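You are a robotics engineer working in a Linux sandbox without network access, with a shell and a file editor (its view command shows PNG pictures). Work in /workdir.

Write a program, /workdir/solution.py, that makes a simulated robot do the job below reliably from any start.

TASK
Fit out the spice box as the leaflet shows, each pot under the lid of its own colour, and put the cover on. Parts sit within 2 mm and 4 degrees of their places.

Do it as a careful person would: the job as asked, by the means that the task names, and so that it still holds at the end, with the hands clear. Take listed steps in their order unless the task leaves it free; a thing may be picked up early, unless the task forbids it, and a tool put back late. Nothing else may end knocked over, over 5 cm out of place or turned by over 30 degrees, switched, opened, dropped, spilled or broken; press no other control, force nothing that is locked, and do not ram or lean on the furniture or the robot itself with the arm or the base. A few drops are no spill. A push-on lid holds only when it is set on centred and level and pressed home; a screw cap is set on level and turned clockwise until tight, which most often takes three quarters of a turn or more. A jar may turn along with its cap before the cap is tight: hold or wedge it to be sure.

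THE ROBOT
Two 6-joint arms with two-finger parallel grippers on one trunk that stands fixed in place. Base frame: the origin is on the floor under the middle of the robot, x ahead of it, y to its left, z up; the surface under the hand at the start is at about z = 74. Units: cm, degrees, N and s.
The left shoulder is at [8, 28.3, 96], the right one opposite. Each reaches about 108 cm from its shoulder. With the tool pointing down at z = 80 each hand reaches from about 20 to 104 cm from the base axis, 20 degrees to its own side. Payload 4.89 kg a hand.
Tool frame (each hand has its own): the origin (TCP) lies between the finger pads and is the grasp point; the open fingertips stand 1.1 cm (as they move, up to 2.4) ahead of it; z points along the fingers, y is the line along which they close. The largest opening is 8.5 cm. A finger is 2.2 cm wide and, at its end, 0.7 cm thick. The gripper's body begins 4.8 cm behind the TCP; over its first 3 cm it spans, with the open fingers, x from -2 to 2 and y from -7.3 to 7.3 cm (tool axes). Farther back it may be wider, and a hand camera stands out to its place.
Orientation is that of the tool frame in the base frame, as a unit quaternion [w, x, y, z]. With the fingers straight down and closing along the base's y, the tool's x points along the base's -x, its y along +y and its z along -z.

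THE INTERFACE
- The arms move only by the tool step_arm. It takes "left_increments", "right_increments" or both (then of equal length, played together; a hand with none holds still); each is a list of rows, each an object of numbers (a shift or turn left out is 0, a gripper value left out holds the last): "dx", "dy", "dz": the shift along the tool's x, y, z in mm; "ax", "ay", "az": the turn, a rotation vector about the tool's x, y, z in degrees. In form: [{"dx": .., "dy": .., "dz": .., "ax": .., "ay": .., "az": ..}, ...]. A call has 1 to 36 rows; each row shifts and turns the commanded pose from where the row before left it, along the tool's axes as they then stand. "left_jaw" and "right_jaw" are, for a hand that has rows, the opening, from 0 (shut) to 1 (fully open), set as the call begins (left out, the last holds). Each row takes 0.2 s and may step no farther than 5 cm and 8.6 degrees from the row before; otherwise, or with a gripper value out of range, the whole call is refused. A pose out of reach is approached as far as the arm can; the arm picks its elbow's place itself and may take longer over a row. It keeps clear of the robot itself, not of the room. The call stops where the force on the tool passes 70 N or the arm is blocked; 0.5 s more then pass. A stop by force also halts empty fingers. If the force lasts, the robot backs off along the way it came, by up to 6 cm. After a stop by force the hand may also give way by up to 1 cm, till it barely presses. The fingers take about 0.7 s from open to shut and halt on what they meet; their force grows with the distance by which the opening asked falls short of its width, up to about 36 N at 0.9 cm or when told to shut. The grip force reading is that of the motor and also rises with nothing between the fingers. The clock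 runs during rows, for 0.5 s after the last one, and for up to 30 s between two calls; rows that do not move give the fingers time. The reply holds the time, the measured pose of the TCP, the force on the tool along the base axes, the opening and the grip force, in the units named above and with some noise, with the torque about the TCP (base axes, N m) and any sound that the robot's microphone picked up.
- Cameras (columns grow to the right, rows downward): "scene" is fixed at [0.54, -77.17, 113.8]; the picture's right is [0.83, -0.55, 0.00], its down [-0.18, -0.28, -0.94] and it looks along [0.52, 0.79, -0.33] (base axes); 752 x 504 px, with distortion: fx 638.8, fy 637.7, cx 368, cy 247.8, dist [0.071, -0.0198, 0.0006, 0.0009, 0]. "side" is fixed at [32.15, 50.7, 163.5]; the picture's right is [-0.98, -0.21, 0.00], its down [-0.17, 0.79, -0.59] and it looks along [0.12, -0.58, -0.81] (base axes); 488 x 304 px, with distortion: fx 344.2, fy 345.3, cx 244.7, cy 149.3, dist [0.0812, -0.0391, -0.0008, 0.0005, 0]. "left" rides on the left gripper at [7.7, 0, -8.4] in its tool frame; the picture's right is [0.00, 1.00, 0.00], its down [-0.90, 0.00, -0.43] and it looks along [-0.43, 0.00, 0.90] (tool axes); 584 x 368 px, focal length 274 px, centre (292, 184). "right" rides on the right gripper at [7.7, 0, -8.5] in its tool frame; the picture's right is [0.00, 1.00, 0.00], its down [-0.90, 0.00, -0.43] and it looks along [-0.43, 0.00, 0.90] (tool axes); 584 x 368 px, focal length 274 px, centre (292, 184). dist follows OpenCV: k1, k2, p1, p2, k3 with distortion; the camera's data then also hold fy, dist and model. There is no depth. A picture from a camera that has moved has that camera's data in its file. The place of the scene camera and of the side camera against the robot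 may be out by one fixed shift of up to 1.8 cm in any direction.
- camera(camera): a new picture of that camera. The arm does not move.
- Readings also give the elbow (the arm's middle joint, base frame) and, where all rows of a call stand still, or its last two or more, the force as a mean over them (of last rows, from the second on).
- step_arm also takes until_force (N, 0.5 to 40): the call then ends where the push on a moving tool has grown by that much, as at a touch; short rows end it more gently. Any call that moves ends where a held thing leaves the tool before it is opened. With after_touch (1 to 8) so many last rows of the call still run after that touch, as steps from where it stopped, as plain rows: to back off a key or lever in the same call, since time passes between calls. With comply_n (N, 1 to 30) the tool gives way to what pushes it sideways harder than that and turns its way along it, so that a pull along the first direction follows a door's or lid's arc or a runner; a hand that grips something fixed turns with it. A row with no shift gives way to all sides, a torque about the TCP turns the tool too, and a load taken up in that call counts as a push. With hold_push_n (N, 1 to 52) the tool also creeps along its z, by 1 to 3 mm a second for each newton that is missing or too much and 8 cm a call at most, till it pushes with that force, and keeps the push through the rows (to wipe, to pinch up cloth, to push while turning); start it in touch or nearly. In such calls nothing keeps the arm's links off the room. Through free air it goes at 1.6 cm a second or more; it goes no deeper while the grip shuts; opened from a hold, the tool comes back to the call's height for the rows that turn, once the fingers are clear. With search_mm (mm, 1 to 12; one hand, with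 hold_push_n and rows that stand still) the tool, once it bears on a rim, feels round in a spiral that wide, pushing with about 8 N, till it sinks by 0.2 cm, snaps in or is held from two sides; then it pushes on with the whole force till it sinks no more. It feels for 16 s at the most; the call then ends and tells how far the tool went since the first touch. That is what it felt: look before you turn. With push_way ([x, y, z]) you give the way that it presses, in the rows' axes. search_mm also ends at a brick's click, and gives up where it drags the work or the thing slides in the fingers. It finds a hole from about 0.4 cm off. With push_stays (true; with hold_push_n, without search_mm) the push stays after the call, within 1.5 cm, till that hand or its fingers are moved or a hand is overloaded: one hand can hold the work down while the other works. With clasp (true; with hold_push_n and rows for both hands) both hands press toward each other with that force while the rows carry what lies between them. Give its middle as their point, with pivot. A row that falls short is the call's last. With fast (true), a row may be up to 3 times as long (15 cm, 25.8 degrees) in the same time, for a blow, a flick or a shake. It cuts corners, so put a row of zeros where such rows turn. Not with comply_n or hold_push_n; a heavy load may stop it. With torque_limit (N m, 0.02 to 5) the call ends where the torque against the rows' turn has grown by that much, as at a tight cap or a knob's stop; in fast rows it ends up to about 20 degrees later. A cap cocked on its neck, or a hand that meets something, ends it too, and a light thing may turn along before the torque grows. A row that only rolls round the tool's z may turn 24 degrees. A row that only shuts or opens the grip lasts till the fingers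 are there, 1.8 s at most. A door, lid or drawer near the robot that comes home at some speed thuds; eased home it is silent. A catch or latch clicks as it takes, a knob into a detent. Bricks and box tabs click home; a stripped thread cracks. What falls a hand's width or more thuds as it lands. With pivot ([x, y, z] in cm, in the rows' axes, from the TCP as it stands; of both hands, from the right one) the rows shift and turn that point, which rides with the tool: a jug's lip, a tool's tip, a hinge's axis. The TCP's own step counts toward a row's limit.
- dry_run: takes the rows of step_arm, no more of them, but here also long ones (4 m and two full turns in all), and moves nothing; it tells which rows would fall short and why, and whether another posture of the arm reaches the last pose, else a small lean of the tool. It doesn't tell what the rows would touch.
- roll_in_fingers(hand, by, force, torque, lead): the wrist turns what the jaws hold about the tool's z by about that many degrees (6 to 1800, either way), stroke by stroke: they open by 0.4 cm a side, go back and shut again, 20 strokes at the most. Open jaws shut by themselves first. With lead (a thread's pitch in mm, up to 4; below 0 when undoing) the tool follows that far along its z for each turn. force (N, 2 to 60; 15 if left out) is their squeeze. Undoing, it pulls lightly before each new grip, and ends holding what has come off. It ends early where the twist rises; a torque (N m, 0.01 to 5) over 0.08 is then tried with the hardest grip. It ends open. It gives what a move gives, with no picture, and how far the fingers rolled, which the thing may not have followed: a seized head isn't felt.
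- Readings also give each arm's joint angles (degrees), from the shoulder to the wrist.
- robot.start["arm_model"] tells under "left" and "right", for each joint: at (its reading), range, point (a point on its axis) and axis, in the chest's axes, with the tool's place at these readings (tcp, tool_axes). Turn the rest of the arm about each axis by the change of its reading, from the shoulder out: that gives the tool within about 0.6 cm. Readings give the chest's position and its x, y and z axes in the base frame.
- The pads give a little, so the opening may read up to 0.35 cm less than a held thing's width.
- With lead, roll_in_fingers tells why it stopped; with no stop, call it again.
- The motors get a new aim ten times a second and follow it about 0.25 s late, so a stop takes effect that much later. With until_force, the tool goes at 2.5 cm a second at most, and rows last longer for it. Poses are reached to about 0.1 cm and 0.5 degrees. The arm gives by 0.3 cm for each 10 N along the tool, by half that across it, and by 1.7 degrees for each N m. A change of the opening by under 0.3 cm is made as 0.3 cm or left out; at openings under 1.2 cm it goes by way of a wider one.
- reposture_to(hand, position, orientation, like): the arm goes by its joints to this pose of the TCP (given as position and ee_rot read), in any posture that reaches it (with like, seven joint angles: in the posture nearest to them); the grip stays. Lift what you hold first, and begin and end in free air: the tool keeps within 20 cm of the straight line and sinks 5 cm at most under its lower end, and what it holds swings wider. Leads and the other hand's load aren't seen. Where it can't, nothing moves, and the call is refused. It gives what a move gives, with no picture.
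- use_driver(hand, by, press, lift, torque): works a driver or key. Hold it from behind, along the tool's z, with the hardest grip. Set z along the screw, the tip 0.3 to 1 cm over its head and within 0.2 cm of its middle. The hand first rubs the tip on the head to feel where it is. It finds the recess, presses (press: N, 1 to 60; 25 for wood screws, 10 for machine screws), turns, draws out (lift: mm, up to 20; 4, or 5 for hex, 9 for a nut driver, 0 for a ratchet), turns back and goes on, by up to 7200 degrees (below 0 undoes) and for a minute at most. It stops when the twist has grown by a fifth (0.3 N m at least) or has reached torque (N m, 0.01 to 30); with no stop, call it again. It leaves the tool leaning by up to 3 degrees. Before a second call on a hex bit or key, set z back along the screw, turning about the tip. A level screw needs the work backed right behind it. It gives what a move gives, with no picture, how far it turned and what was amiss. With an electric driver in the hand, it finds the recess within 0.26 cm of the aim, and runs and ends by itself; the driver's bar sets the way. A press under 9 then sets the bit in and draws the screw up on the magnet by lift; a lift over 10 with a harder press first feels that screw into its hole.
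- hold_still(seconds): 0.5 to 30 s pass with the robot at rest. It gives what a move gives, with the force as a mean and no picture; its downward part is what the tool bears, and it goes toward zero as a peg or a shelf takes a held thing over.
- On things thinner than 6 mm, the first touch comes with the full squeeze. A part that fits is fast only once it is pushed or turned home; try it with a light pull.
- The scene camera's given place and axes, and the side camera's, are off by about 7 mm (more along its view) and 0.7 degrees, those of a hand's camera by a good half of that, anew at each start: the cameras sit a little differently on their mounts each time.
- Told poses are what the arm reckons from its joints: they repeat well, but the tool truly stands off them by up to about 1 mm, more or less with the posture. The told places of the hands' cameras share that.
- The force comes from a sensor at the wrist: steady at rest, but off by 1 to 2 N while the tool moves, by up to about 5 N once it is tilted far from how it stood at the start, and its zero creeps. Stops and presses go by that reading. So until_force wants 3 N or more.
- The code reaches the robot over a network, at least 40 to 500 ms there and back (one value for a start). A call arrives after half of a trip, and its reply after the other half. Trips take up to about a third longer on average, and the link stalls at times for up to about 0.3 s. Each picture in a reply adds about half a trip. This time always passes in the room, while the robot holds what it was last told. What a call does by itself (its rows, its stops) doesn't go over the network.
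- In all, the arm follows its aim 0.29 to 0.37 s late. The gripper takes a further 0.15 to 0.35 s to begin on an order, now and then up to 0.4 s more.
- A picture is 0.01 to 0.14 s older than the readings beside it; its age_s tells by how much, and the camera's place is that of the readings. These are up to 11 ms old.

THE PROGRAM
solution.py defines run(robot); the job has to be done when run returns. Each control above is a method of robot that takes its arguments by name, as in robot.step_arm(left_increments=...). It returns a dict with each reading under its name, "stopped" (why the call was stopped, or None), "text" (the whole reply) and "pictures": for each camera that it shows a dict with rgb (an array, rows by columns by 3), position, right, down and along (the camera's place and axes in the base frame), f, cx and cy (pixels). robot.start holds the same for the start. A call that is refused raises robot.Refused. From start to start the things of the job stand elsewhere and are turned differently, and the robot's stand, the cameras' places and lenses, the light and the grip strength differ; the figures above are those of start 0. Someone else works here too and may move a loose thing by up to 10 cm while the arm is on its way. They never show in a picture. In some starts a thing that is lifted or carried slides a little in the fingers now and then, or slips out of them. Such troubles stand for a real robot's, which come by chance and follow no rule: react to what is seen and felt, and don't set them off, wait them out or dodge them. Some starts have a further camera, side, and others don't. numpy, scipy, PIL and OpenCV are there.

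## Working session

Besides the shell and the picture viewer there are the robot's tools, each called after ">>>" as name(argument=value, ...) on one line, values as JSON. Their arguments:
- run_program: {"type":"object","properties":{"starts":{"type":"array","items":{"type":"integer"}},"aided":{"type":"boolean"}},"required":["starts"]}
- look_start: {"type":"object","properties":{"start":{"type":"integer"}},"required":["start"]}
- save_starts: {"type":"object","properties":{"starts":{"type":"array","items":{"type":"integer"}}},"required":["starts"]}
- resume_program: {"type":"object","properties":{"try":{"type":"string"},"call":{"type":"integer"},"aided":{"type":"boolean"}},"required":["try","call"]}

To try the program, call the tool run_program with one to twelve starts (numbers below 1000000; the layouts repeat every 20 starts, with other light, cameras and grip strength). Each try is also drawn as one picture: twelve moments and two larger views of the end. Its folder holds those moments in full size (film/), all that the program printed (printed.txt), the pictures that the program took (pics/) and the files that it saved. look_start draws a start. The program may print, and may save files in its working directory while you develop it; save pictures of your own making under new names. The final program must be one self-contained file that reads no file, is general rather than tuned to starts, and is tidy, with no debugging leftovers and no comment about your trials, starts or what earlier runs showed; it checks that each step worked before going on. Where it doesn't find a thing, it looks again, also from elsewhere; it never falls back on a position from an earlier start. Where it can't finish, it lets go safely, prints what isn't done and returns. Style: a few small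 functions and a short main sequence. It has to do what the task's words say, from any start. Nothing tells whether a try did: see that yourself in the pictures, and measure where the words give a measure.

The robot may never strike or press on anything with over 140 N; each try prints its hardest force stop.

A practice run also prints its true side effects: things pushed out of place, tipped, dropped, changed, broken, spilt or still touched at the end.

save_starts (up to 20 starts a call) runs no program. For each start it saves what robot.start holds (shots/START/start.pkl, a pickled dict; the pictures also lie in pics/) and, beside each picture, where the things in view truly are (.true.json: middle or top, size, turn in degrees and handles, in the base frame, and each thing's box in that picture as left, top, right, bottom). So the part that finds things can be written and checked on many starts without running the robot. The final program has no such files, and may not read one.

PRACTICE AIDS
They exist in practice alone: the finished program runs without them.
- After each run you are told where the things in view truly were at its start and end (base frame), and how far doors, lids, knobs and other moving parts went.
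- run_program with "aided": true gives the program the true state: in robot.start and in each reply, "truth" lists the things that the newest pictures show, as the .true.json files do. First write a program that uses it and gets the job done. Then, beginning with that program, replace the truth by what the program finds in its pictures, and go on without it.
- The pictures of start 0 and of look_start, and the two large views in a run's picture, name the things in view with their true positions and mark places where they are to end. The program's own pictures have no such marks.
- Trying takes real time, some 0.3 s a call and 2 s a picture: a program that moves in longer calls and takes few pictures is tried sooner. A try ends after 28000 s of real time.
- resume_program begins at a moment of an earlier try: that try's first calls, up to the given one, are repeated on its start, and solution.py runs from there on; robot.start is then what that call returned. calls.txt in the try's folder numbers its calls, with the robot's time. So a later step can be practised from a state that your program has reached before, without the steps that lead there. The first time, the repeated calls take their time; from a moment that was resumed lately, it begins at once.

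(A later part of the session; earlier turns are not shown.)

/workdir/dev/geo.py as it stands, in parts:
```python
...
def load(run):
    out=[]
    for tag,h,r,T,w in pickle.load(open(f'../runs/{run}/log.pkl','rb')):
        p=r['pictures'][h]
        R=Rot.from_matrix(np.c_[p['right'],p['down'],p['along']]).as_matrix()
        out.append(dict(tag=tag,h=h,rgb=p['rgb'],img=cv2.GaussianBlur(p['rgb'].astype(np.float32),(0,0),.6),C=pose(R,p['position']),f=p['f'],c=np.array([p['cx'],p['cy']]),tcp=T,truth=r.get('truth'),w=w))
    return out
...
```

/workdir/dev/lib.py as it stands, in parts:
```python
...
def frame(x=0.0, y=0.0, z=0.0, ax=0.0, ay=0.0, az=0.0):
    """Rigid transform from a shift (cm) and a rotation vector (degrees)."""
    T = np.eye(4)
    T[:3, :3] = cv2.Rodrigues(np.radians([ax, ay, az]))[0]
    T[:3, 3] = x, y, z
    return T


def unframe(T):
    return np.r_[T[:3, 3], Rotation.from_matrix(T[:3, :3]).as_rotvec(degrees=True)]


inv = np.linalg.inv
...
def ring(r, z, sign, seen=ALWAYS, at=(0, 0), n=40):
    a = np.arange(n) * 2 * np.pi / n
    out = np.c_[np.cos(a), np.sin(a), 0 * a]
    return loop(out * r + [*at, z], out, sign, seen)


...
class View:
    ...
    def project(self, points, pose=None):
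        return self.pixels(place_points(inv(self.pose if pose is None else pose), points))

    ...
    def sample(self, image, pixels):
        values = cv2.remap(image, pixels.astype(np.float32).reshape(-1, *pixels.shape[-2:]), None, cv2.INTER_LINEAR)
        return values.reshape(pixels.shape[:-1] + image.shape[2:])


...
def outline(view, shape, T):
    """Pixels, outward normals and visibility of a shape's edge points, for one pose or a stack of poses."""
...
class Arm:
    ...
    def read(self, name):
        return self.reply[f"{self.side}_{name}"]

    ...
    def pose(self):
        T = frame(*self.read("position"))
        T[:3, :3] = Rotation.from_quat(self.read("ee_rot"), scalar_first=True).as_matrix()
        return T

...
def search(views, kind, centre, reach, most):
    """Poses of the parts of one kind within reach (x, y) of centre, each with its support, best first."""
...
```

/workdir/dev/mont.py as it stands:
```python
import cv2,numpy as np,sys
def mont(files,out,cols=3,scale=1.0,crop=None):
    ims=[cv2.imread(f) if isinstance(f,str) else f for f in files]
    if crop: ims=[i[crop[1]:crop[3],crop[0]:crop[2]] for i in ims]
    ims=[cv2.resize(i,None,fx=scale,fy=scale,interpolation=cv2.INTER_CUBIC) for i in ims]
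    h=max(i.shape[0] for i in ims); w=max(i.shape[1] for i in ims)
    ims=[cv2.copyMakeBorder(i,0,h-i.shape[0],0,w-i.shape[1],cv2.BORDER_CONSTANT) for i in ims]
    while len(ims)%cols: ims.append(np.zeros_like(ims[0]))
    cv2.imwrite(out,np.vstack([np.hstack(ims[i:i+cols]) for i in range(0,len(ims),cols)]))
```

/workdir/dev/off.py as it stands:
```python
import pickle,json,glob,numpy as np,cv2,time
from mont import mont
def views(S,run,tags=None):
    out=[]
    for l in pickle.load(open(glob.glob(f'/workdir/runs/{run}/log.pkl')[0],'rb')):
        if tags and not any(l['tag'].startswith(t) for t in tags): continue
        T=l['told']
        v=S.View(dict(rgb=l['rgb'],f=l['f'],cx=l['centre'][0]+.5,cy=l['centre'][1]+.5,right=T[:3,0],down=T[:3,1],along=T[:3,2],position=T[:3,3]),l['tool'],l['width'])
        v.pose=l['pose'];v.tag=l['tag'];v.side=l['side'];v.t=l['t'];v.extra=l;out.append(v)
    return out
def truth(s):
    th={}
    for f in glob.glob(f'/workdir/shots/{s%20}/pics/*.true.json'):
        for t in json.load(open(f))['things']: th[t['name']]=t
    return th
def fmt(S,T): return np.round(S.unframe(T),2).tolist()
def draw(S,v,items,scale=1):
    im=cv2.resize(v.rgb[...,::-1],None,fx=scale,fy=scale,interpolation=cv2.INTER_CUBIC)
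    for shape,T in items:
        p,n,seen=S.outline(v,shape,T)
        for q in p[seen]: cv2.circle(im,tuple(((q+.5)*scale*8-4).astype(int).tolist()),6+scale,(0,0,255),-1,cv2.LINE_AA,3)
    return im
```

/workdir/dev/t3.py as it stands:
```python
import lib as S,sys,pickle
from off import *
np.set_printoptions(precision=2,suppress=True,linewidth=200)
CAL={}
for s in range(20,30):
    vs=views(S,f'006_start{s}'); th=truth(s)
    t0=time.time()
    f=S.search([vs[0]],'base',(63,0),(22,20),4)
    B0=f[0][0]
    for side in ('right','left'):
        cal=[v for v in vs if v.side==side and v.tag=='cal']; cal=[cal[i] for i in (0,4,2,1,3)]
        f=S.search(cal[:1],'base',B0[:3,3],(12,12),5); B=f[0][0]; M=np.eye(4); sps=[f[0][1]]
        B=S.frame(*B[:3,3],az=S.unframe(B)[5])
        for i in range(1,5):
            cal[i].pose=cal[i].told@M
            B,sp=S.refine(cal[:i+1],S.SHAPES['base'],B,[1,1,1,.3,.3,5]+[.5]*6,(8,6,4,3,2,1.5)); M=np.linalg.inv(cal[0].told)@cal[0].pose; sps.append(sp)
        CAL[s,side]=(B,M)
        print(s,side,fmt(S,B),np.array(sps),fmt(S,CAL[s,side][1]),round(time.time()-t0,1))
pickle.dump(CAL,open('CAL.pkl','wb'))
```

```bash
cd /workdir/dev; python3 - <<'E'
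s=open('t3.py').read()
s=s.replace("B=S.frame(*B[:3,3],az=S.unframe(B)[5])","cal[0].pose=S.frame(z=74.9-B[2,3])@cal[0].pose; M=np.linalg.inv(cal[0].told)@cal[0].pose; B=S.frame(*B[:2,3],74.9,az=S.unframe(B)[5])").replace("[1,1,1,.3,.3,5]","[1,1,.3,.3,.3,5]")
open('t3.py','w').write(s)
E
python3 t3.py | cut -c1-110
cat > t5.py <<'E'
import lib as S,sys,pickle
from off import *
np.set_printoptions(precision=2,suppress=True,linewidth=200)
CAL=pickle.load(open('CAL.pkl','rb')); FOUND={}
for s in range(20,30):
    vs=[v for v in views(S,f'006_start{s}') if v.tag=='survey']; th=truth(s)
    for v in vs: v.pose=v.told@CAL[s,v.side][1]
    B=CAL[s,'right'][0]; t0=time.time()
    for kind,key,most in (('plate','plate',3),('cover','cover',3),('pot','spice pot',10),('lid','pot lid',16)):
        f=S.search(vs,kind,B[:3,3]-[2,0,0],(22,46),most); out=[]; other=[]; got=set()
        for T,sp in f:
            c=T[:3,3]+T[:3,2]*{'plate':1.65,'cover':3.5,'pot':2.1,'lid':1.1}[kind]
            d,n=min((np.linalg.norm(c-t['centre']),n) for n,t in th.items() if key in n)
            tilt=np.degrees(np.arccos(T[2,2]))
            if n not in got and d<1: got.add(n); out.append(f"{sp:.2f}/{d:.2f}/{tilt-th[n].get('tilt',0):.0f}"); FOUND[s,n]=T
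            elif d>2:
                d2,n2=min((np.linalg.norm(c[:2]-t['centre'][:2]),n) for n,t in th.items() if 'board' not in n)
                other.append(f"{sp:.2f}@{n2[-9:]}:{d2:.0f}")
        print(s,kind,out,'MISSING' if len(got)<(4 if most>3 else 1) else '',other[:4],round(time.time()-t0,1))
pickle.dump(FOUND,open('FOUND.pkl','wb'))
E
python3 t5.py
```

```text
20 right [48.4, -0.01, 74.93, -0.03, 0.13, 0.1] [0.85 0.75 0.8  0.81 0.81] [-0.13, -0.31, 0.37, 0.15, -0.2, -0
20 left [48.44, 0.09, 74.89, 0.07, 0.02, -0.02] [0.93 0.8  0.84 0.85 0.85] [-0.13, -0.13, -0.77, 0.82, -0.31, 
21 right [68.64, -0.14, 74.98, -0.0, -0.15, 0.0] [0.85 0.76 0.82 0.84 0.85] [0.03, 0.19, -0.44, 0.24, -0.14, -
21 left [68.63, -0.1, 74.92, 0.06, -0.18, -0.57] [0.91 0.78 0.83 0.85 0.87] [0.27, 0.24, 0.33, 0.03, -0.24, 0.
22 right [53.63, 5.09, 75.01, 0.05, -0.12, 0.06] [0.85 0.73 0.79 0.78 0.78] [0.17, -0.21, 0.64, 0.2, -0.06, 0.
22 left [53.62, 5.06, 74.88, -0.02, -0.3, 0.29] [0.9  0.79 0.82 0.81 0.81] [0.35, 0.01, -0.54, 0.04, -0.13, 0.
23 right [48.48, -4.79, 74.98, 0.19, -0.06, -0.21] [0.87 0.76 0.82 0.83 0.83] [0.14, 0.3, -0.03, -0.15, -0.21,
23 left [48.49, -4.84, 74.87, -0.1, -0.03, 0.75] [0.9  0.77 0.82 0.82 0.84] [-0.59, 0.33, -0.38, 0.64, 0.53, -
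24 right [53.59, 4.91, 74.92, 0.05, -0.06, -0.58] [0.87 0.78 0.84 0.86 0.88] [0.09, 0.52, -0.08, 0.04, 0.06, 0
24 left [53.6, 4.94, 74.88, -0.01, -0.09, 0.07] [0.92 0.79 0.84 0.87 0.88] [-0.04, -0.71, -0.28, -0.01, -0.15,
25 right [48.56, -10.1, 74.95, 0.04, 0.12, -0.24] [0.86 0.75 0.78 0.79 0.79] [-0.18, -0.36, 1.0, 0.07, 0.0, 0.
25 left [48.56, -10.1, 74.85, -0.02, 0.1, -0.17] [0.85 0.75 0.8  0.8  0.81] [0.12, 0.6, -0.42, 0.51, 0.2, 0.25
26 right [73.41, -5.11, 75.01, -0.11, -0.18, 0.44] [0.91 0.78 0.82 0.81 0.81] [-0.25, 0.25, -0.08, 0.25, -0.2,
26 left [73.42, -5.1, 74.8, -0.09, 0.03, 0.43] [0.99 0.87 0.88 0.87 0.86] [-0.01, 0.26, 0.64, 0.24, 0.29, -0.2
27 right [78.52, -0.13, 74.9, 0.06, -0.1, -0.27] [0.97 0.93 0.93 0.93 0.91] [-0.13, 0.48, -0.57, 0.23, -0.21, 
27 left [78.5, -0.1, 74.84, 0.11, -0.21, -0.05] [1.   0.94 0.94 0.91 0.91] [0.07, 0.27, 0.06, 0.53, -0.04, 0.3
28 right [48.46, 0.08, 74.93, 0.11, -0.15, -0.47] [0.79 0.75 0.79 0.8  0.8 ] [-0.23, -0.29, -0.19, -0.2, -0.18
28 left [48.46, 0.05, 74.84, 0.07, -0.1, -0.69] [0.89 0.79 0.83 0.83 0.83] [-0.22, -0.32, -0.06, 0.2, 0.25, 0.
29 right [53.36, -5.07, 75.03, 0.1, 0.02, -0.28] [0.85 0.71 0.77 0.78 0.8 ] [-0.1, 0.38, -0.87, 0.09, -0.02, 0
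29 left [53.46, -5.07, 74.87, -0.0, -0.3, -0.27] [0.85 0.76 0.8  0.8  0.81] [-0.08, 0.36, -0.1, -0.19, 0.27, 0
20 plate ['0.96/0.19/0']  ['0.44@ell plate:6', '0.20@ box base:0'] 7.9
20 cover ['0.82/0.17/0']  ['0.36@ box base:0'] 15.2
20 pot ['0.92/0.16/0', '0.89/0.20/0', '0.86/0.18/0', '0.82/0.17/1']  ['0.22@box cover:4', '0.21@ell plate:3', '0.21@e pot lid:0', '0.18@ell plate:5'] 18.2
20 lid ['0.94/0.19/1', '0.86/0.20/1', '0.83/0.20/1', '0.49/0.30/2']  ['0.38@spice pot:0', '0.32@spice pot:1', '0.28@spice pot:0', '0.28@spice pot:0'] 20.3
21 plate ['0.65/0.26/1']  ['0.29@ell plate:6', '0.17@ box base:0'] 7.6
21 cover ['0.83/0.19/0']  ['0.28@ box base:0', '0.21@ box base:1'] 15.4
21 pot ['0.68/0.06/2', '0.65/0.20/0', '0.60/0.16/1', '0.57/0.14/1']  ['0.25@n pot lid:1', '0.16@ell plate:5', '0.16@e pot lid:1', '0.16@box cover:6'] 18.3
21 lid ['0.87/0.17/1', '0.76/0.28/3', '0.56/0.22/1', '0.41/0.12/2']  ['0.28@spice pot:1', '0.24@spice pot:1', '0.21@spice pot:0', '0.21@spice pot:0'] 20.3
22 plate ['0.86/0.18/1']  ['0.36@ell plate:6', '0.30@ell plate:6'] 7.6
22 cover ['0.87/0.20/0']  ['0.36@ box base:0', '0.16@ box base:1'] 15.4
22 pot ['0.82/0.23/0', '0.74/0.26/0', '0.68/0.25/0', '0.61/0.29/-1']  ['0.24@n pot lid:1', '0.23@box cover:3', '0.18@e pot lid:0', '0.16@d pot lid:1'] 18.6
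22 lid ['0.92/0.16/2', '0.82/0.14/1', '0.79/0.14/2', '0.53/0.24/3']  ['0.35@spice pot:0', '0.29@spice pot:0', '0.27@box cover:3', '0.26@ell plate:5'] 20.7
23 plate ['0.59/0.37/-0']  ['0.27@ell plate:7', '0.15@ box base:1'] 8.1
23 cover ['0.84/0.21/0']  ['0.32@ box base:0'] 17.6
23 pot ['0.82/0.33/1', '0.79/0.32/0', '0.65/0.29/0', '0.50/0.19/-1']  ['0.42@n pot lid:1', '0.26@e pot lid:0', '0.24@e pot lid:1', '0.14@e pot lid:1'] 20.8
23 lid ['0.98/0.24/0', '0.97/0.23/0', '0.71/0.19/0', '0.52/0.24/2']  ['0.32@spice pot:1', '0.29@ell plate:4', '0.29@spice pot:1', '0.29@spice pot:2'] 22.8
24 plate ['0.98/0.12/0']  ['0.46@ell plate:6', '0.36@ell plate:6'] 8.1
24 cover ['0.61/0.24/0']  ['0.31@ box base:0', '0.23@x leaflet:16'] 15.8
24 pot ['0.73/0.13/0', '0.71/0.13/0', '0.65/0.19/1', '0.58/0.14/0']  ['0.33@n pot lid:1', '0.25@x leaflet:18', '0.22@x leaflet:10', '0.18@e pot lid:1'] 19.2
24 lid ['0.80/0.14/1', '0.70/0.10/0', '0.66/0.12/9', '0.56/0.14/2']  ['0.35@x leaflet:19', '0.28@spice pot:1', '0.23@x leaflet:11', '0.22@ell plate:5'] 21.2
25 plate ['0.75/0.14/0']  ['0.30@ell plate:6', '0.29@ell plate:6'] 7.8
25 cover ['0.68/0.14/0']  ['0.29@ box base:0', '0.20@ box base:1'] 15.4
25 pot ['0.66/0.10/1', '0.61/0.09/1', '0.52/0.14/0', '0.50/0.11/1']  ['0.23@box cover:3', '0.21@d pot lid:1', '0.19@n pot lid:1', '0.18@e pot lid:1'] 18.7
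25 lid ['0.90/0.16/2', '0.83/0.16/2', '0.67/0.07/1', '0.65/0.15/3']  ['0.37@spice pot:0', '0.24@spice pot:0', '0.21@ell plate:5', '0.19@ell plate:5'] 20.6
26 plate ['0.78/0.23/0']  ['0.36@spice pot:6', '0.32@ell plate:6'] 7.3
26 cover ['0.60/0.21/0']  ['0.27@ box base:0', '0.19@ box base:1'] 15.6
26 pot ['0.85/0.22/1', '0.73/0.31/1', '0.63/0.16/1', '0.61/0.15/4']  ['0.34@e pot lid:1', '0.26@e pot lid:1', '0.23@d pot lid:1', '0.19@e pot lid:1'] 19.1
26 lid ['0.75/0.34/2', '0.68/0.28/2', '0.66/0.13/1', '0.63/0.17/1']  ['0.34@spice pot:0', '0.29@spice pot:1', '0.26@spice pot:1', '0.23@ell plate:5'] 21.4
27 plate ['0.98/0.13/0']  ['0.39@ell plate:6', '0.16@ box base:0'] 8.2
27 cover ['0.73/0.14/0']  ['0.33@ box base:0'] 15.8
27 pot ['0.79/0.14/0', '0.79/0.12/0', '0.76/0.12/0', '0.74/0.08/0']  ['0.32@n pot lid:1', '0.29@n pot lid:2', '0.21@ell plate:5', '0.21@box cover:4'] 18.8
27 lid ['0.89/0.13/1', '0.73/0.10/1', '0.73/0.08/1', '0.71/0.11/-2']  ['0.32@spice pot:1', '0.31@spice pot:0', '0.31@spice pot:0', '0.30@ell plate:0'] 20.7
28 plate ['0.50/0.19/0']  ['0.23@ell plate:6', '0.21@ell plate:6'] 8.0
28 cover ['0.59/0.05/0']  ['0.23@ box base:0', '0.19@ box base:2'] 15.4
28 pot ['0.57/0.33/0', '0.53/0.21/-0', '0.45/0.18/1', '0.36/0.21/1']  ['0.41@n pot lid:0', '0.26@d pot lid:1', '0.22@box cover:3', '0.18@box cover:3'] 18.4
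28 lid ['0.64/0.20/2', '0.64/0.19/2', '0.62/0.22/9', '0.43/0.33/2']  ['0.28@spice pot:0', '0.26@ell plate:5', '0.25@spice pot:0', '0.25@spice pot:2'] 20.9
29 plate ['0.76/0.13/0']  ['0.17@d pot lid:5', '0.15@ box base:0'] 9.9
29 cover ['0.80/0.26/0']  ['0.27@ box base:0', '0.17@ box base:2'] 17.7
29 pot ['0.74/0.18/1', '0.68/0.18/0', '0.60/0.13/1', '0.59/0.14/1']  ['0.23@n pot lid:1', '0.22@spice pot:13', '0.20@e pot lid:1', '0.17@d pot lid:0'] 21.2
29 lid ['0.74/0.10/1', '0.69/0.10/1', '0.65/0.25/5', '0.65/0.09/2']  ['0.33@ell plate:5', '0.28@spice pot:14', '0.26@ell plate:5', '0.24@spice pot:0'] 23.3
```

```bash
cd /workdir/dev; cat > t6.py <<'E'
import lib as S,sys,pickle
from off import *
np.set_printoptions(precision=2,suppress=True,linewidth=200)
CAL=pickle.load(open('CAL.pkl','rb')); F=pickle.load(open('FOUND.pkl','rb'))
PATCH={'lid':np.vstack([S.ring(r,1.0,0,(-(r-.75)/1.2,9)) for r in (1.1,1.4,1.7)]),'pot':np.vstack([S.ring(2.2,z,0,(.3,9)) for z in (2.3,2.65,3.0,3.35)])}
rows={'lid':[],'pot':[]}; DATA={}
for s in range(20,30):
    vs=[v for v in views(S,f'006_start{s}') if v.tag!='over']
    for v in vs: v.pose=v.told@CAL[s,v.side][1]
    for kind,key in (('pot','spice pot'),('lid','pot lid')):
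        row=[]
        for c in S.WELLS:
            T=F[s,f'{c} {key}']; tile=np.zeros((30,12*36+10,3),np.uint8); k=0; DATA[s,kind,c]=[]
            for v in vs:
                p,n,seen=S.outline(v,PATCH[kind],T)
                if seen.sum()>25:
                    px=v.sample(v.image,p)[seen]; DATA[s,kind,c].append((px,v.side,v.tag))
                    if k<12:
                        m=v.project(T[:3,3][None]+T[:3,2]*(1 if kind=='lid' else 2.5))[0]
                        r=int(274*3.3/np.linalg.norm(T[:3,3]-v.pose[:3,3]))
                        tile[:,k*36:k*36+30]=cv2.resize(cv2.getRectSubPix(v.rgb,(2*r,2*r),tuple(map(float,m))),(30,30),interpolation=cv2.INTER_AREA)[...,::-1]; tile[:,k*36+30:k*36+36]=px.mean(0)[::-1]; k+=1
            row.append(tile)
        rows[kind].append(np.hstack(row))
cv2.imwrite('/workdir/pics/a.png',np.vstack(rows['pot']+rows['lid']))
pickle.dump(DATA,open('COL.pkl','wb'))
E
python3 t6.py
```

```text
(no output)
```

View /workdir/pics/a.png

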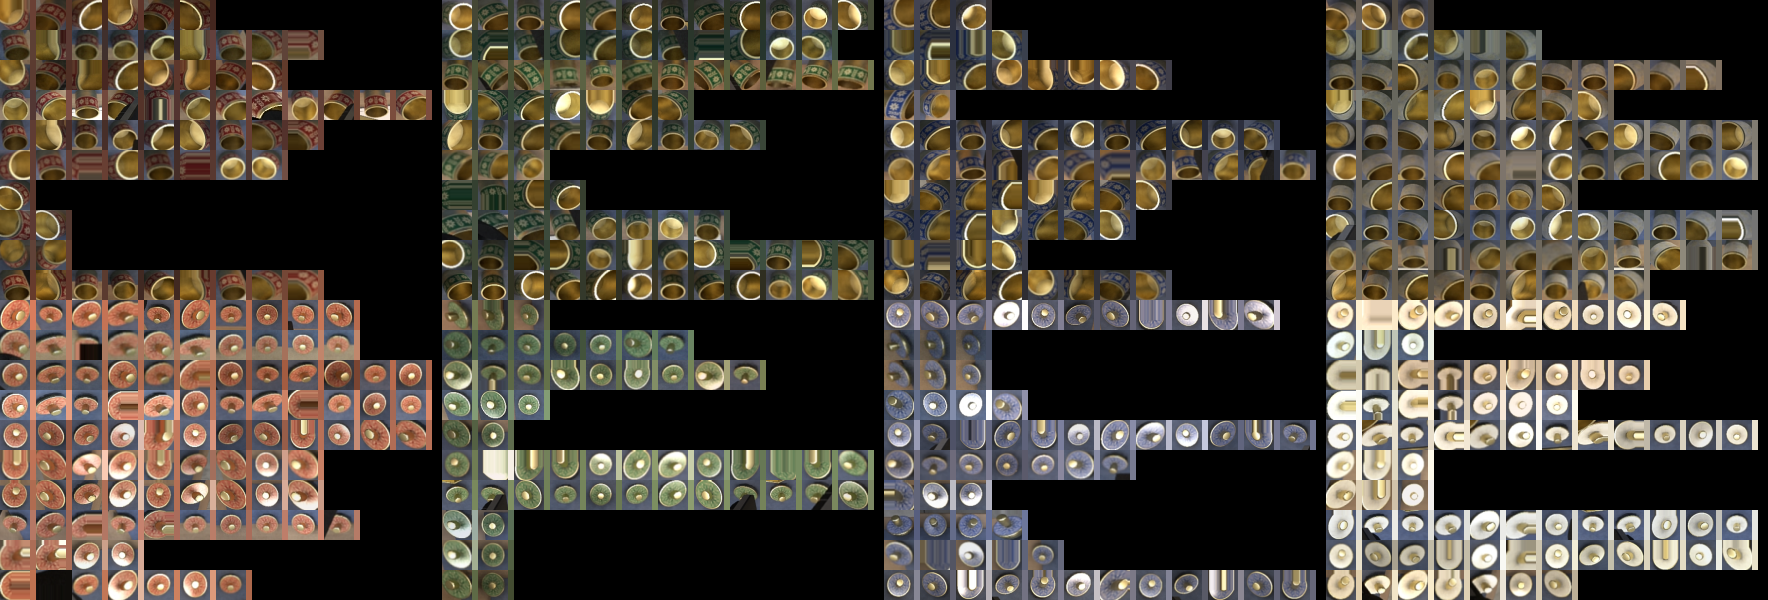

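```bash
cd /workdir/dev; cat > t7.py <<'E'
import pickle,numpy as np
np.set_printoptions(precision=2,suppress=True,linewidth=200)
D=pickle.load(open('COL.pkl','rb'))
def feat(px):
    g=px.sum(1); m=np.median(px[g<=np.quantile(g,.35)],0)+4
    return np.log(m[[0,2]]/m[1])
for kind in ('pot','lid'):
    for c in ('red','green','blue','white'):
        P=np.array([feat(np.vstack([p for p,sd,t in D[s,kind,c] if t=='survey'] or [p for p,sd,t in D[s,kind,c]])) for s in range(20,30)])
        Q=np.array([feat(p) for s in range(20,30) for p,sd,t in D[s,kind,c]])
        print(kind,c,'pooled',P.mean(0),P.min(0),P.max(0),'single',np.quantile(Q,.02,0),np.quantile(Q,.98,0),[sum(t=='survey' for p,sd,t in D[s,kind,c]) for s in range(20,30)])
E
python3 t7.py
```

```text
pot red pooled [ 0.47 -0.18] [ 0.29 -0.36] [ 0.62 -0.  ] single [ 0.32 -0.33] [0.92 0.04] [2, 5, 2, 6, 5, 3, 1, 1, 2, 5]
pot green pooled [-0.2  -0.29] [-0.31 -0.48] [-0.09 -0.13] single [-0.66 -0.5 ] [-0.04 -0.11] [4, 3, 6, 1, 5, 3, 1, 6, 4, 6]
pot blue pooled [-0.08  0.25] [-0.2   0.08] [0.03 0.36] single [-0.31  0.11] [0.07 0.53] [1, 2, 3, 2, 3, 5, 2, 2, 2, 2]
pot white pooled [ 0.03 -0.07] [-0.06 -0.17] [0.09 0.04] single [-0.04 -0.19] [0.1  0.05] [3, 2, 5, 2, 6, 5, 4, 5, 6, 5]
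lid red pooled [ 0.45 -0.24] [ 0.38 -0.32] [ 0.55 -0.18] single [ 0.33 -0.34] [ 0.58 -0.17] [6, 5, 6, 6, 5, 3, 3, 7, 2, 5]
lid green pooled [-0.15 -0.35] [-0.21 -0.41] [-0.08 -0.25] single [-0.23 -0.42] [-0.03 -0.16] [3, 3, 5, 3, 2, 4, 7, 2, 2, 2]
lid blue pooled [-0.03  0.17] [-0.1   0.11] [0.04 0.26] single [-0.1   0.02] [0.04 0.3 ] [4, 3, 3, 2, 5, 3, 2, 2, 5, 5]
lid white pooled [ 0.05 -0.11] [-0.03 -0.18] [ 0.13 -0.03] single [-0.03 -0.18] [ 0.13 -0.02] [4, 3, 5, 3, 6, 3, 3, 7, 5, 3]
```

```bash
cd /workdir/dev; cat > t8.py <<'E'
import lib as S
from off import *
vs=views(S,'005_start1')
seen=set(); ims=[]
for v in vs:
    if v.tag.split()[0] in('held','hover','after') and v.tag not in seen: seen.add(v.tag); ims.append(v.rgb[...,::-1].copy()); print(v.tag)
mont(ims,'/workdir/pics/a.png',cols=3)
E
python3 t8.py; cat ../runs/005_start1/printed.txt | cut -c1-220 | grep -v quant
```

```text
held well plate
hover plate
after plate
held green spice pot
hover pot
after pot
held red pot lid
hover lid
after lid
held spice box cover
hover cover
after cover
cal right [-0.28, 0.28, 0.68, 0.33, 0.22, 0.12] [68.62, -0.03, 74.99, 0.04, -0.15, -0.32] 0.8446455505279035
cal left [0.14, -0.07, -0.15, -0.27, 0.1, -0.13] [68.5, -0.11, 74.83, -0.14, -0.08, 0.11] 0.8528951486697965
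well plate [68.63, 31.18, 74.92, -0.09, -0.03, -37.63] 1.0
 pre [-0.05, -0.0, 0.0, -0.18, 0.09, -0.02]
 grip 1.4 37.4 [-0.7, -0.2, 1.1] H [0.18, 0.06, -3.7, -0.11, -0.31, 0.08]
 held [0.14, -0.0, -3.76, -0.14, -0.23, 0.12] 0.98 [-0.2, 0.5, -2.6]
  hover [0.09, -0.03, -3.68, 0.15, -0.23, 0.08] 0.69 base [-0.01, 0.01, -0.0, -0.0, 0.0, 0.01] 0.91
  try (0, 0) [-0.16, 0.13, 1.43, 0.29, -0.04, -0.03] -> [-0.15, 0.1, 1.33, 0.29, -0.04, 0.08] [-0.6 -0.2 -1.2] stopped in row 5 (left hand): the force on the tool changed by as much as was asked; the commanded pose now l
 0.0, 123.4, 109.4, 89.9, -24.6]
right_elbow: [-3.0, -37.09, 137.31]
left joints allow a turn about the tool's z of: [190.0, -150.0]
chest position: [0.02, -0.01, 96.0]
chest axes: [[1.0, 0.0, -0.0001], [0.0, 1.0, 0.0], [0.0001, 0.0, 1.0]]
stopped in row 5 (left hand): the force on the tool changed by as much as was asked; the commanded pose now lies on the row's line, as far along as the tool got
  hover [0.1, -0.07, -3.72, -0.02, 0.74, -0.08] 0.69 base [-0.02, 0.02, -0.0, 0.0, -0.0, -0.08] 0.93
  try (0.1, 0) [0.13, -0.01, 1.4, -0.23, 0.02, -0.08] -> [0.08, -0.06, 1.17, -0.23, 0.02, -0.08] [-0.4  0.1  0.8] stopped in row 5 (left hand): the force on the tool changed by as much as was asked; the commanded pose no
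  hover [0.13, -0.04, -3.71, 0.07, -1.53, 0.12] 0.82 base [-0.02, -0.0, 0.0, -0.0, -0.0, -0.0] 0.8
  try (0, -0.1) [-0.05, -0.09, 1.47, -0.01, 0.27, 0.13] -> [-0.04, -0.04, 1.23, -0.02, 0.39, 0.02] [ 0.2 -0.1  0.6] stopped in row 6 (left hand): the force on the tool changed by as much as was asked; the commanded pose 
  hover [0.19, -0.02, -3.69, -0.14, -2.36, -0.11] 0.76 base [0.01, 0.03, 0.0, -0.0, -0.0, -0.27] 1.0
  try (-0.16, 0) [-0.15, -0.03, 1.46, 0.11, -0.1, -0.1] -> [-0.17, -0.04, 0.13, 0.11, -0.21, -0.1] [ 0.3 -0.8  0.7] stopped in row 17 (left hand): the force on the tool changed by as much as was asked; the commanded pose
  hover [0.15, -0.05, -3.64, -0.13, -2.09, -0.02] 0.71 base [-0.11, -0.03, 0.0, 0.0, -0.0, -0.19] 0.7
  try (0, 0.16) [0.04, 0.15, 1.45, 0.13, 0.06, 0.17] -> [-0.0, 0.15, 1.37, 0.13, 0.17, 0.17] [ 0.  -0.7  0.1] stopped in row 4 (left hand): the force on the tool changed by as much as was asked; the commanded pose now li
  hover [0.2, -0.02, -3.69, 0.81, -2.12, 0.02] 0.69 base [0.02, -0.01, -0.0, 0.0, -0.0, 0.07] 0.93
  try (0.25, 0) [0.27, 0.03, 1.46, 0.02, -0.33, -0.36] -> [0.21, -0.04, 0.89, -0.09, -0.21, -0.36] [ 0.  -0.7  0.6] stopped in row 9 (left hand): the force on the tool changed by as much as was asked; the commanded pose 
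  hover [0.4, 0.0, -3.69, 0.67, -9.18, 1.0] 0.77 base [0.01, 0.01, -0.0, 0.0, -0.0, 0.19] 0.82
  try (0, 0) [0.01, 0.07, 1.45, -0.1, 0.19, 0.18] -> [0.06, -0.0, 0.07, 0.25, 0.19, 0.27] [0.2 0.2 2.4] stopped in row 17 (left hand): the force on the tool changed by as much as was asked; the commanded pose now lies on
 after [0.01, -0.03, 0.09, 0.07, -0.26, 0.11] 0.7083333333333334
green spice pot [60.92, 15.99, 74.89, -0.05, 0.0, -10.0] 0.9
 pre [-0.01, -0.0, -0.05, -0.05, 0.31, 0.0]
 grip 4.28 37.7 [-0.2, 0.0, -0.1] H [-0.02, -0.06, -4.82, 0.29, 0.03, -0.13]
 held [-0.04, 0.01, -4.88, 0.19, 0.03, -0.13] 0.87 [-0.6, 0.2, -1.2]
  hover [-0.04, 0.05, -4.83, 0.39, -0.35, -0.12] 0.67 base [0.0, -0.04, -0.0, 0.0, 0.0, 0.12] 1.0
  try (0, 0) [-0.01, 0.12, 1.74, -0.0, -0.25, 0.06] -> [0.0, 0.08, 0.02, -0.0, -0.25, 0.06] [-1.4  0.4  1.8] stopped in row 19 (left hand): the force on the tool changed by as much as was asked; the commanded pose now li
-13.9, 0.0, 123.4, 109.4, 89.9, -24.6]
right_elbow: [-3.0, -37.09, 137.31]
left joints allow a turn about the tool's z of: [150.0, -190.0]
chest position: [0.01, -0.01, 96.0]
chest axes: [[1.0, 0.0, 0.0], [0.0, 1.0, 0.0], [0.0, 0.0, 1.0]]
stopped in row 19 (left hand): the force on the tool changed by as much as was asked; the commanded pose now lies on the row's line, as far along as the tool got
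  hover [-0.07, 0.05, -4.81, 0.69, -0.41, -0.12] 0.68 base [-0.02, 0.03, 0.0, -0.0, -0.0, 0.05] 1.0
  try (0.1, 0) [0.09, -0.05, 1.68, -0.31, -0.18, 0.06] -> [0.11, 0.0, 0.03, -0.25, -0.33, 0.06] [-0.6  0.9  4. ] None
  hover [-0.1, 0.08, -4.78, 0.9, 0.02, -0.11] 0.64 base [-0.0, 0.01, 0.0, -0.0, 0.0, -0.04] 1.0
  try (0, -0.1) [0.03, -0.17, 1.74, -0.27, -0.1, 0.03] -> [0.02, -0.12, 1.55, -0.27, -0.1, 0.03] [0.5 0.2 0.7] stopped in row 6 (left hand): the force on the tool changed by as much as was asked; the commanded pose now l
  hover [-0.05, 0.07, -4.8, 1.08, -0.97, -0.11] 0.65 base [0.01, -0.01, -0.0, 0.0, 0.0, -0.13] 1.0
  try (-0.16, 0) [-0.23, -0.06, 1.72, -0.0, 0.21, -0.43] -> [-0.23, -0.04, 1.62, -0.0, 0.22, -0.33] [0.  0.2 2.1] stopped in row 5 (left hand): the force on the tool changed by as much as was asked; the commanded pose no
  hover [0.0, 0.09, -4.76, 0.98, -2.68, -0.14] 0.58 base [-0.0, -0.02, -0.0, 0.0, 0.0, -0.1] 1.0
  try (0, 0.16) [0.01, 0.16, 1.67, 0.06, -0.12, 0.15] -> [0.02, 0.14, 1.62, 0.06, -0.12, 0.15] [ 0.3 -0.7  0.9] stopped in row 5 (left hand): the force on the tool changed by as much as was asked; the commanded pose now 
  hover [-0.02, 0.09, -4.73, 0.97, -3.17, -0.15] 0.7 base [-0.01, -0.01, -0.0, -0.0, 0.0, -0.03] 1.0
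  try (0.25, 0) [0.22, 0.05, 1.69, 0.09, -0.12, 0.14] -> [0.2, 0.05, 1.67, 0.09, -0.12, 0.14] [0. 0. 0.] stopped in row 5 (left hand): the force on the tool changed by as much as was asked; the commanded pose now lies on
  hover [-0.03, 0.1, -4.73, 0.86, -3.2, -0.15] 0.71 base [0.0, -0.0, -0.0, -0.0, 0.0, 0.09] 1.0
  try (0, 0) [0.04, -0.01, 1.75, -0.5, 0.27, 0.01] -> [0.06, -0.06, 0.21, -0.5, 0.27, 0.01] [0.5 0.  1.7] stopped in row 19 (left hand): the force on the tool changed by as much as was asked; the commanded pose now lies 
 after [0.1, -0.07, 0.04, -0.25, -0.08, -0.0] 0.75
red pot lid [81.5, 28.36, 74.81, -0.18, 0.83, 6.0] 0.98
 pre [0.05, 0.02, -0.14, 0.19, 0.07, -0.0]
 grip 1.4 37.4 [0.7, -0.2, 0.3] H [-0.13, 0.1, -3.81, -0.28, 0.39, 0.04]
 held [-0.12, -0.03, -3.81, 0.14, 0.23, 0.04] 0.78 [0.0, -0.1, -1.2]
  hover [-0.1, -0.07, -3.79, 0.2, 0.1, 0.05] 0.64 base [-0.01, 0.0, -0.0, -0.0, -0.0, 0.15] 1.0
  try (0, 0) [0.01, -0.13, 0.79, 0.22, -0.27, 0.0] -> [-0.02, -0.11, 0.0, 0.22, -0.16, 0.0] [-0.7  0.1  1.8] None
 1.0, 0.002]
right_wrist_force: [-0.4, 0.3, -0.2]
right_torque: [-0.03, -0.06, 0.0]
right_width: 8.53
right_gripper_force: 0.0
right_joint angles: [-24.5, -13.9, 0.0, 123.4, 109.4, 89.9, -24.6]
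right_elbow: [-3.0, -37.09, 137.31]
left joints allow a turn about the tool's z of: [200.0, -150.0]
chest position: [0.01, -0.01, 96.0]
chest axes: [[1.0, 0.0, 0.0001], [0.0, 1.0, 0.0], [-0.0001, 0.0, 1.0]]
  hover [-0.07, -0.04, -3.78, 0.06, -0.0, 0.05] 0.61 base [-0.0, 0.03, -0.0, -0.0, -0.0, 0.06] 1.0
  try (0.1, 0) [0.13, -0.03, 0.78, 0.43, -0.04, 0.0] -> [0.15, -0.01, -0.03, 0.43, -0.04, 0.0] [ 0.3 -0.1  1.9] None
  hover [-0.11, -0.05, -3.78, 0.07, 0.21, 0.05] 0.6 base [0.0, 0.01, -0.0, -0.0, -0.0, 0.1] 1.0
  try (0, -0.1) [-0.03, -0.17, 0.84, 0.43, 0.17, 0.0] -> [-0.0, -0.16, -0.04, 0.43, 0.17, 0.0] [-0.5 -0.1  1.3] None
  hover [-0.11, -0.04, -3.78, 0.02, 0.07, 0.05] 0.65 base [-0.01, 0.02, -0.0, -0.0, -0.0, 0.02] 1.0
  try (-0.16, 0) [-0.14, -0.06, 0.93, 0.05, -0.19, 0.0] -> [-0.14, -0.04, -0.01, 0.05, -0.19, 0.0] [ 0.7  0.5 -0.1] None
  hover [-0.11, -0.06, -3.77, 0.04, 0.26, 0.05] 0.75 base [-0.01, 0.01, -0.0, -0.0, -0.0, 0.04] 1.0
  try (0, 0.16) [-0.0, 0.12, 0.97, 0.41, 0.22, 0.0] -> [0.02, 0.09, -0.0, 0.41, 0.22, 0.0] [-0.7 -0.3  0. ] None
  hover [-0.08, -0.05, -3.76, 0.03, 0.06, 0.05] 0.64 base [-0.01, 0.02, -0.0, -0.0, -0.0, -0.02] 1.0
  try (0.25, 0) [0.19, -0.03, 1.01, 0.39, 0.03, 0.0] -> [0.22, -0.08, 0.11, 0.39, 0.03, 0.0] [ 0.1 -0.6  0.6] None
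  hover [-0.1, -0.07, -3.75, 0.06, 0.09, 0.05] 0.68 base [-0.01, 0.01, -0.0, -0.0, 0.0, -0.16] 1.0
  try (0, 0) [-0.03, -0.03, 1.07, 0.43, 0.05, 0.0] -> [0.02, -0.06, 0.15, 0.43, 0.05, 0.0] [-0.4  0.5  0.3] None
 after [0.06, -0.06, -0.15, -0.49, 0.48, -0.0] 0.6071428571428571
spice box cover [77.21, -30.34, 74.98, 0.24, 0.11, 27.85] 0.94
 pre [0.0, 0.01, -0.03, -0.4, -0.19, -0.01]
 grip 2.2 37.9 [-0.5, 0.4, 0.7] H [-0.09, -0.09, -7.35, 0.01, -0.01, -0.27]
 held [-0.08, -0.09, -7.39, -0.18, -0.04, -0.3] 0.93 [-0.4, 0.2, -3.5]
  hover [-0.03, -0.05, -7.37, -0.28, 0.04, -0.17] 0.9 base [-0.09, -0.02, -0.0, -0.0, -0.0, -0.06] 0.2
  try (0, 0) [-0.09, 0.16, 0.8, 0.14, -0.04, 0.16] -> [-0.09, 0.18, 0.54, -0.09, 0.08, 0.16] [ 0.4 -0.8  0.9] stopped in row 7 (right hand): the force on the tool changed by as much as was asked; the commanded pose now l
 43.1, 0.0, 73.5, 116.8, 89.8, 23.7]
right_elbow: [32.29, -29.71, 126.99]
right joints allow a turn about the tool's z of: [150.0, -190.0]
chest position: [0.01, -0.01, 96.0]
chest axes: [[1.0, 0.0, 0.0], [0.0, 1.0, 0.0], [0.0, 0.0, 1.0]]
stopped in row 7 (right hand): the force on the tool changed by as much as was asked; the commanded pose now lies on the row's line, as far along as the tool got
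  hover [-0.06, -0.1, -7.38, -0.53, 0.24, -0.16] 0.89 base [-0.1, 0.08, 0.0, 0.0, -0.0, -0.06] 0.34
  try (0.1, 0) [0.11, -0.07, 0.76, 0.12, -0.06, 0.16] -> [0.05, -0.05, -0.02, 0.23, -0.29, 0.16] [-1.2  0.7  2.7] None
  hover [-0.2, -0.09, -7.37, -0.6, 1.74, -0.27] 0.96 base [0.1, 0.05, -0.0, 0.0, 0.0, -0.03] 0.34
  try (0, -0.1) [0.03, -0.11, 0.82, 0.52, -0.17, 0.06] -> [0.01, -0.09, -0.06, 0.52, -0.17, 0.06] [-0.5  0.4  0.9] None
  hover [-0.26, -0.07, -7.39, -0.5, 2.36, -0.16] 0.98 base [0.08, -0.03, -0.0, -0.0, 0.0, 0.14] 0.32
  try (-0.16, 0) [-0.18, 0.01, 0.87, 0.27, 0.11, 0.17] -> [-0.14, -0.03, -0.06, 0.27, 0.11, 0.17] [-0.2  0.2  0.3] None
  hover [-0.27, -0.1, -7.39, -0.45, 2.24, -0.13] 0.94 base [-0.08, -0.0, -0.0, 0.0, -0.0, -0.13] 0.3
  try (0, 0.16) [0.07, 0.19, 0.87, 0.32, -0.01, 0.2] -> [0.07, 0.16, 0.57, 0.21, -0.01, 0.2] [0.1 0.2 0.8] stopped in row 8 (right hand): the force on the tool changed by as much as was asked; the commanded pose now lies
  hover [-0.3, -0.11, -7.41, -0.59, 2.64, -0.28] 0.92 base [-0.09, 0.05, -0.0, 0.0, -0.0, -0.03] 0.36
  try (0.25, 0) [0.27, -0.03, 0.72, 0.3, -0.29, -0.41] -> [0.31, -0.01, 0.4, 0.3, -0.18, -0.41] [-0.1  0.3  0.4] stopped in row 7 (right hand): the force on the tool changed by as much as was asked; the commanded pose no
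  hover [-0.58, -0.13, -7.34, -0.68, 5.32, 0.03] 0.98 base [0.15, 0.01, -0.0, -0.0, 0.0, 0.31] 0.34
  try (0, 0) [0.03, -0.03, 0.86, -0.37, -0.03, 0.34] -> [-0.06, -0.06, -0.04, -0.25, -0.14, 0.11] [-0.5 -1.1  1.8] None
 after [-0.09, -0.03, -0.16, 0.11, 0.31, -0.07] 0.935064935064935
```

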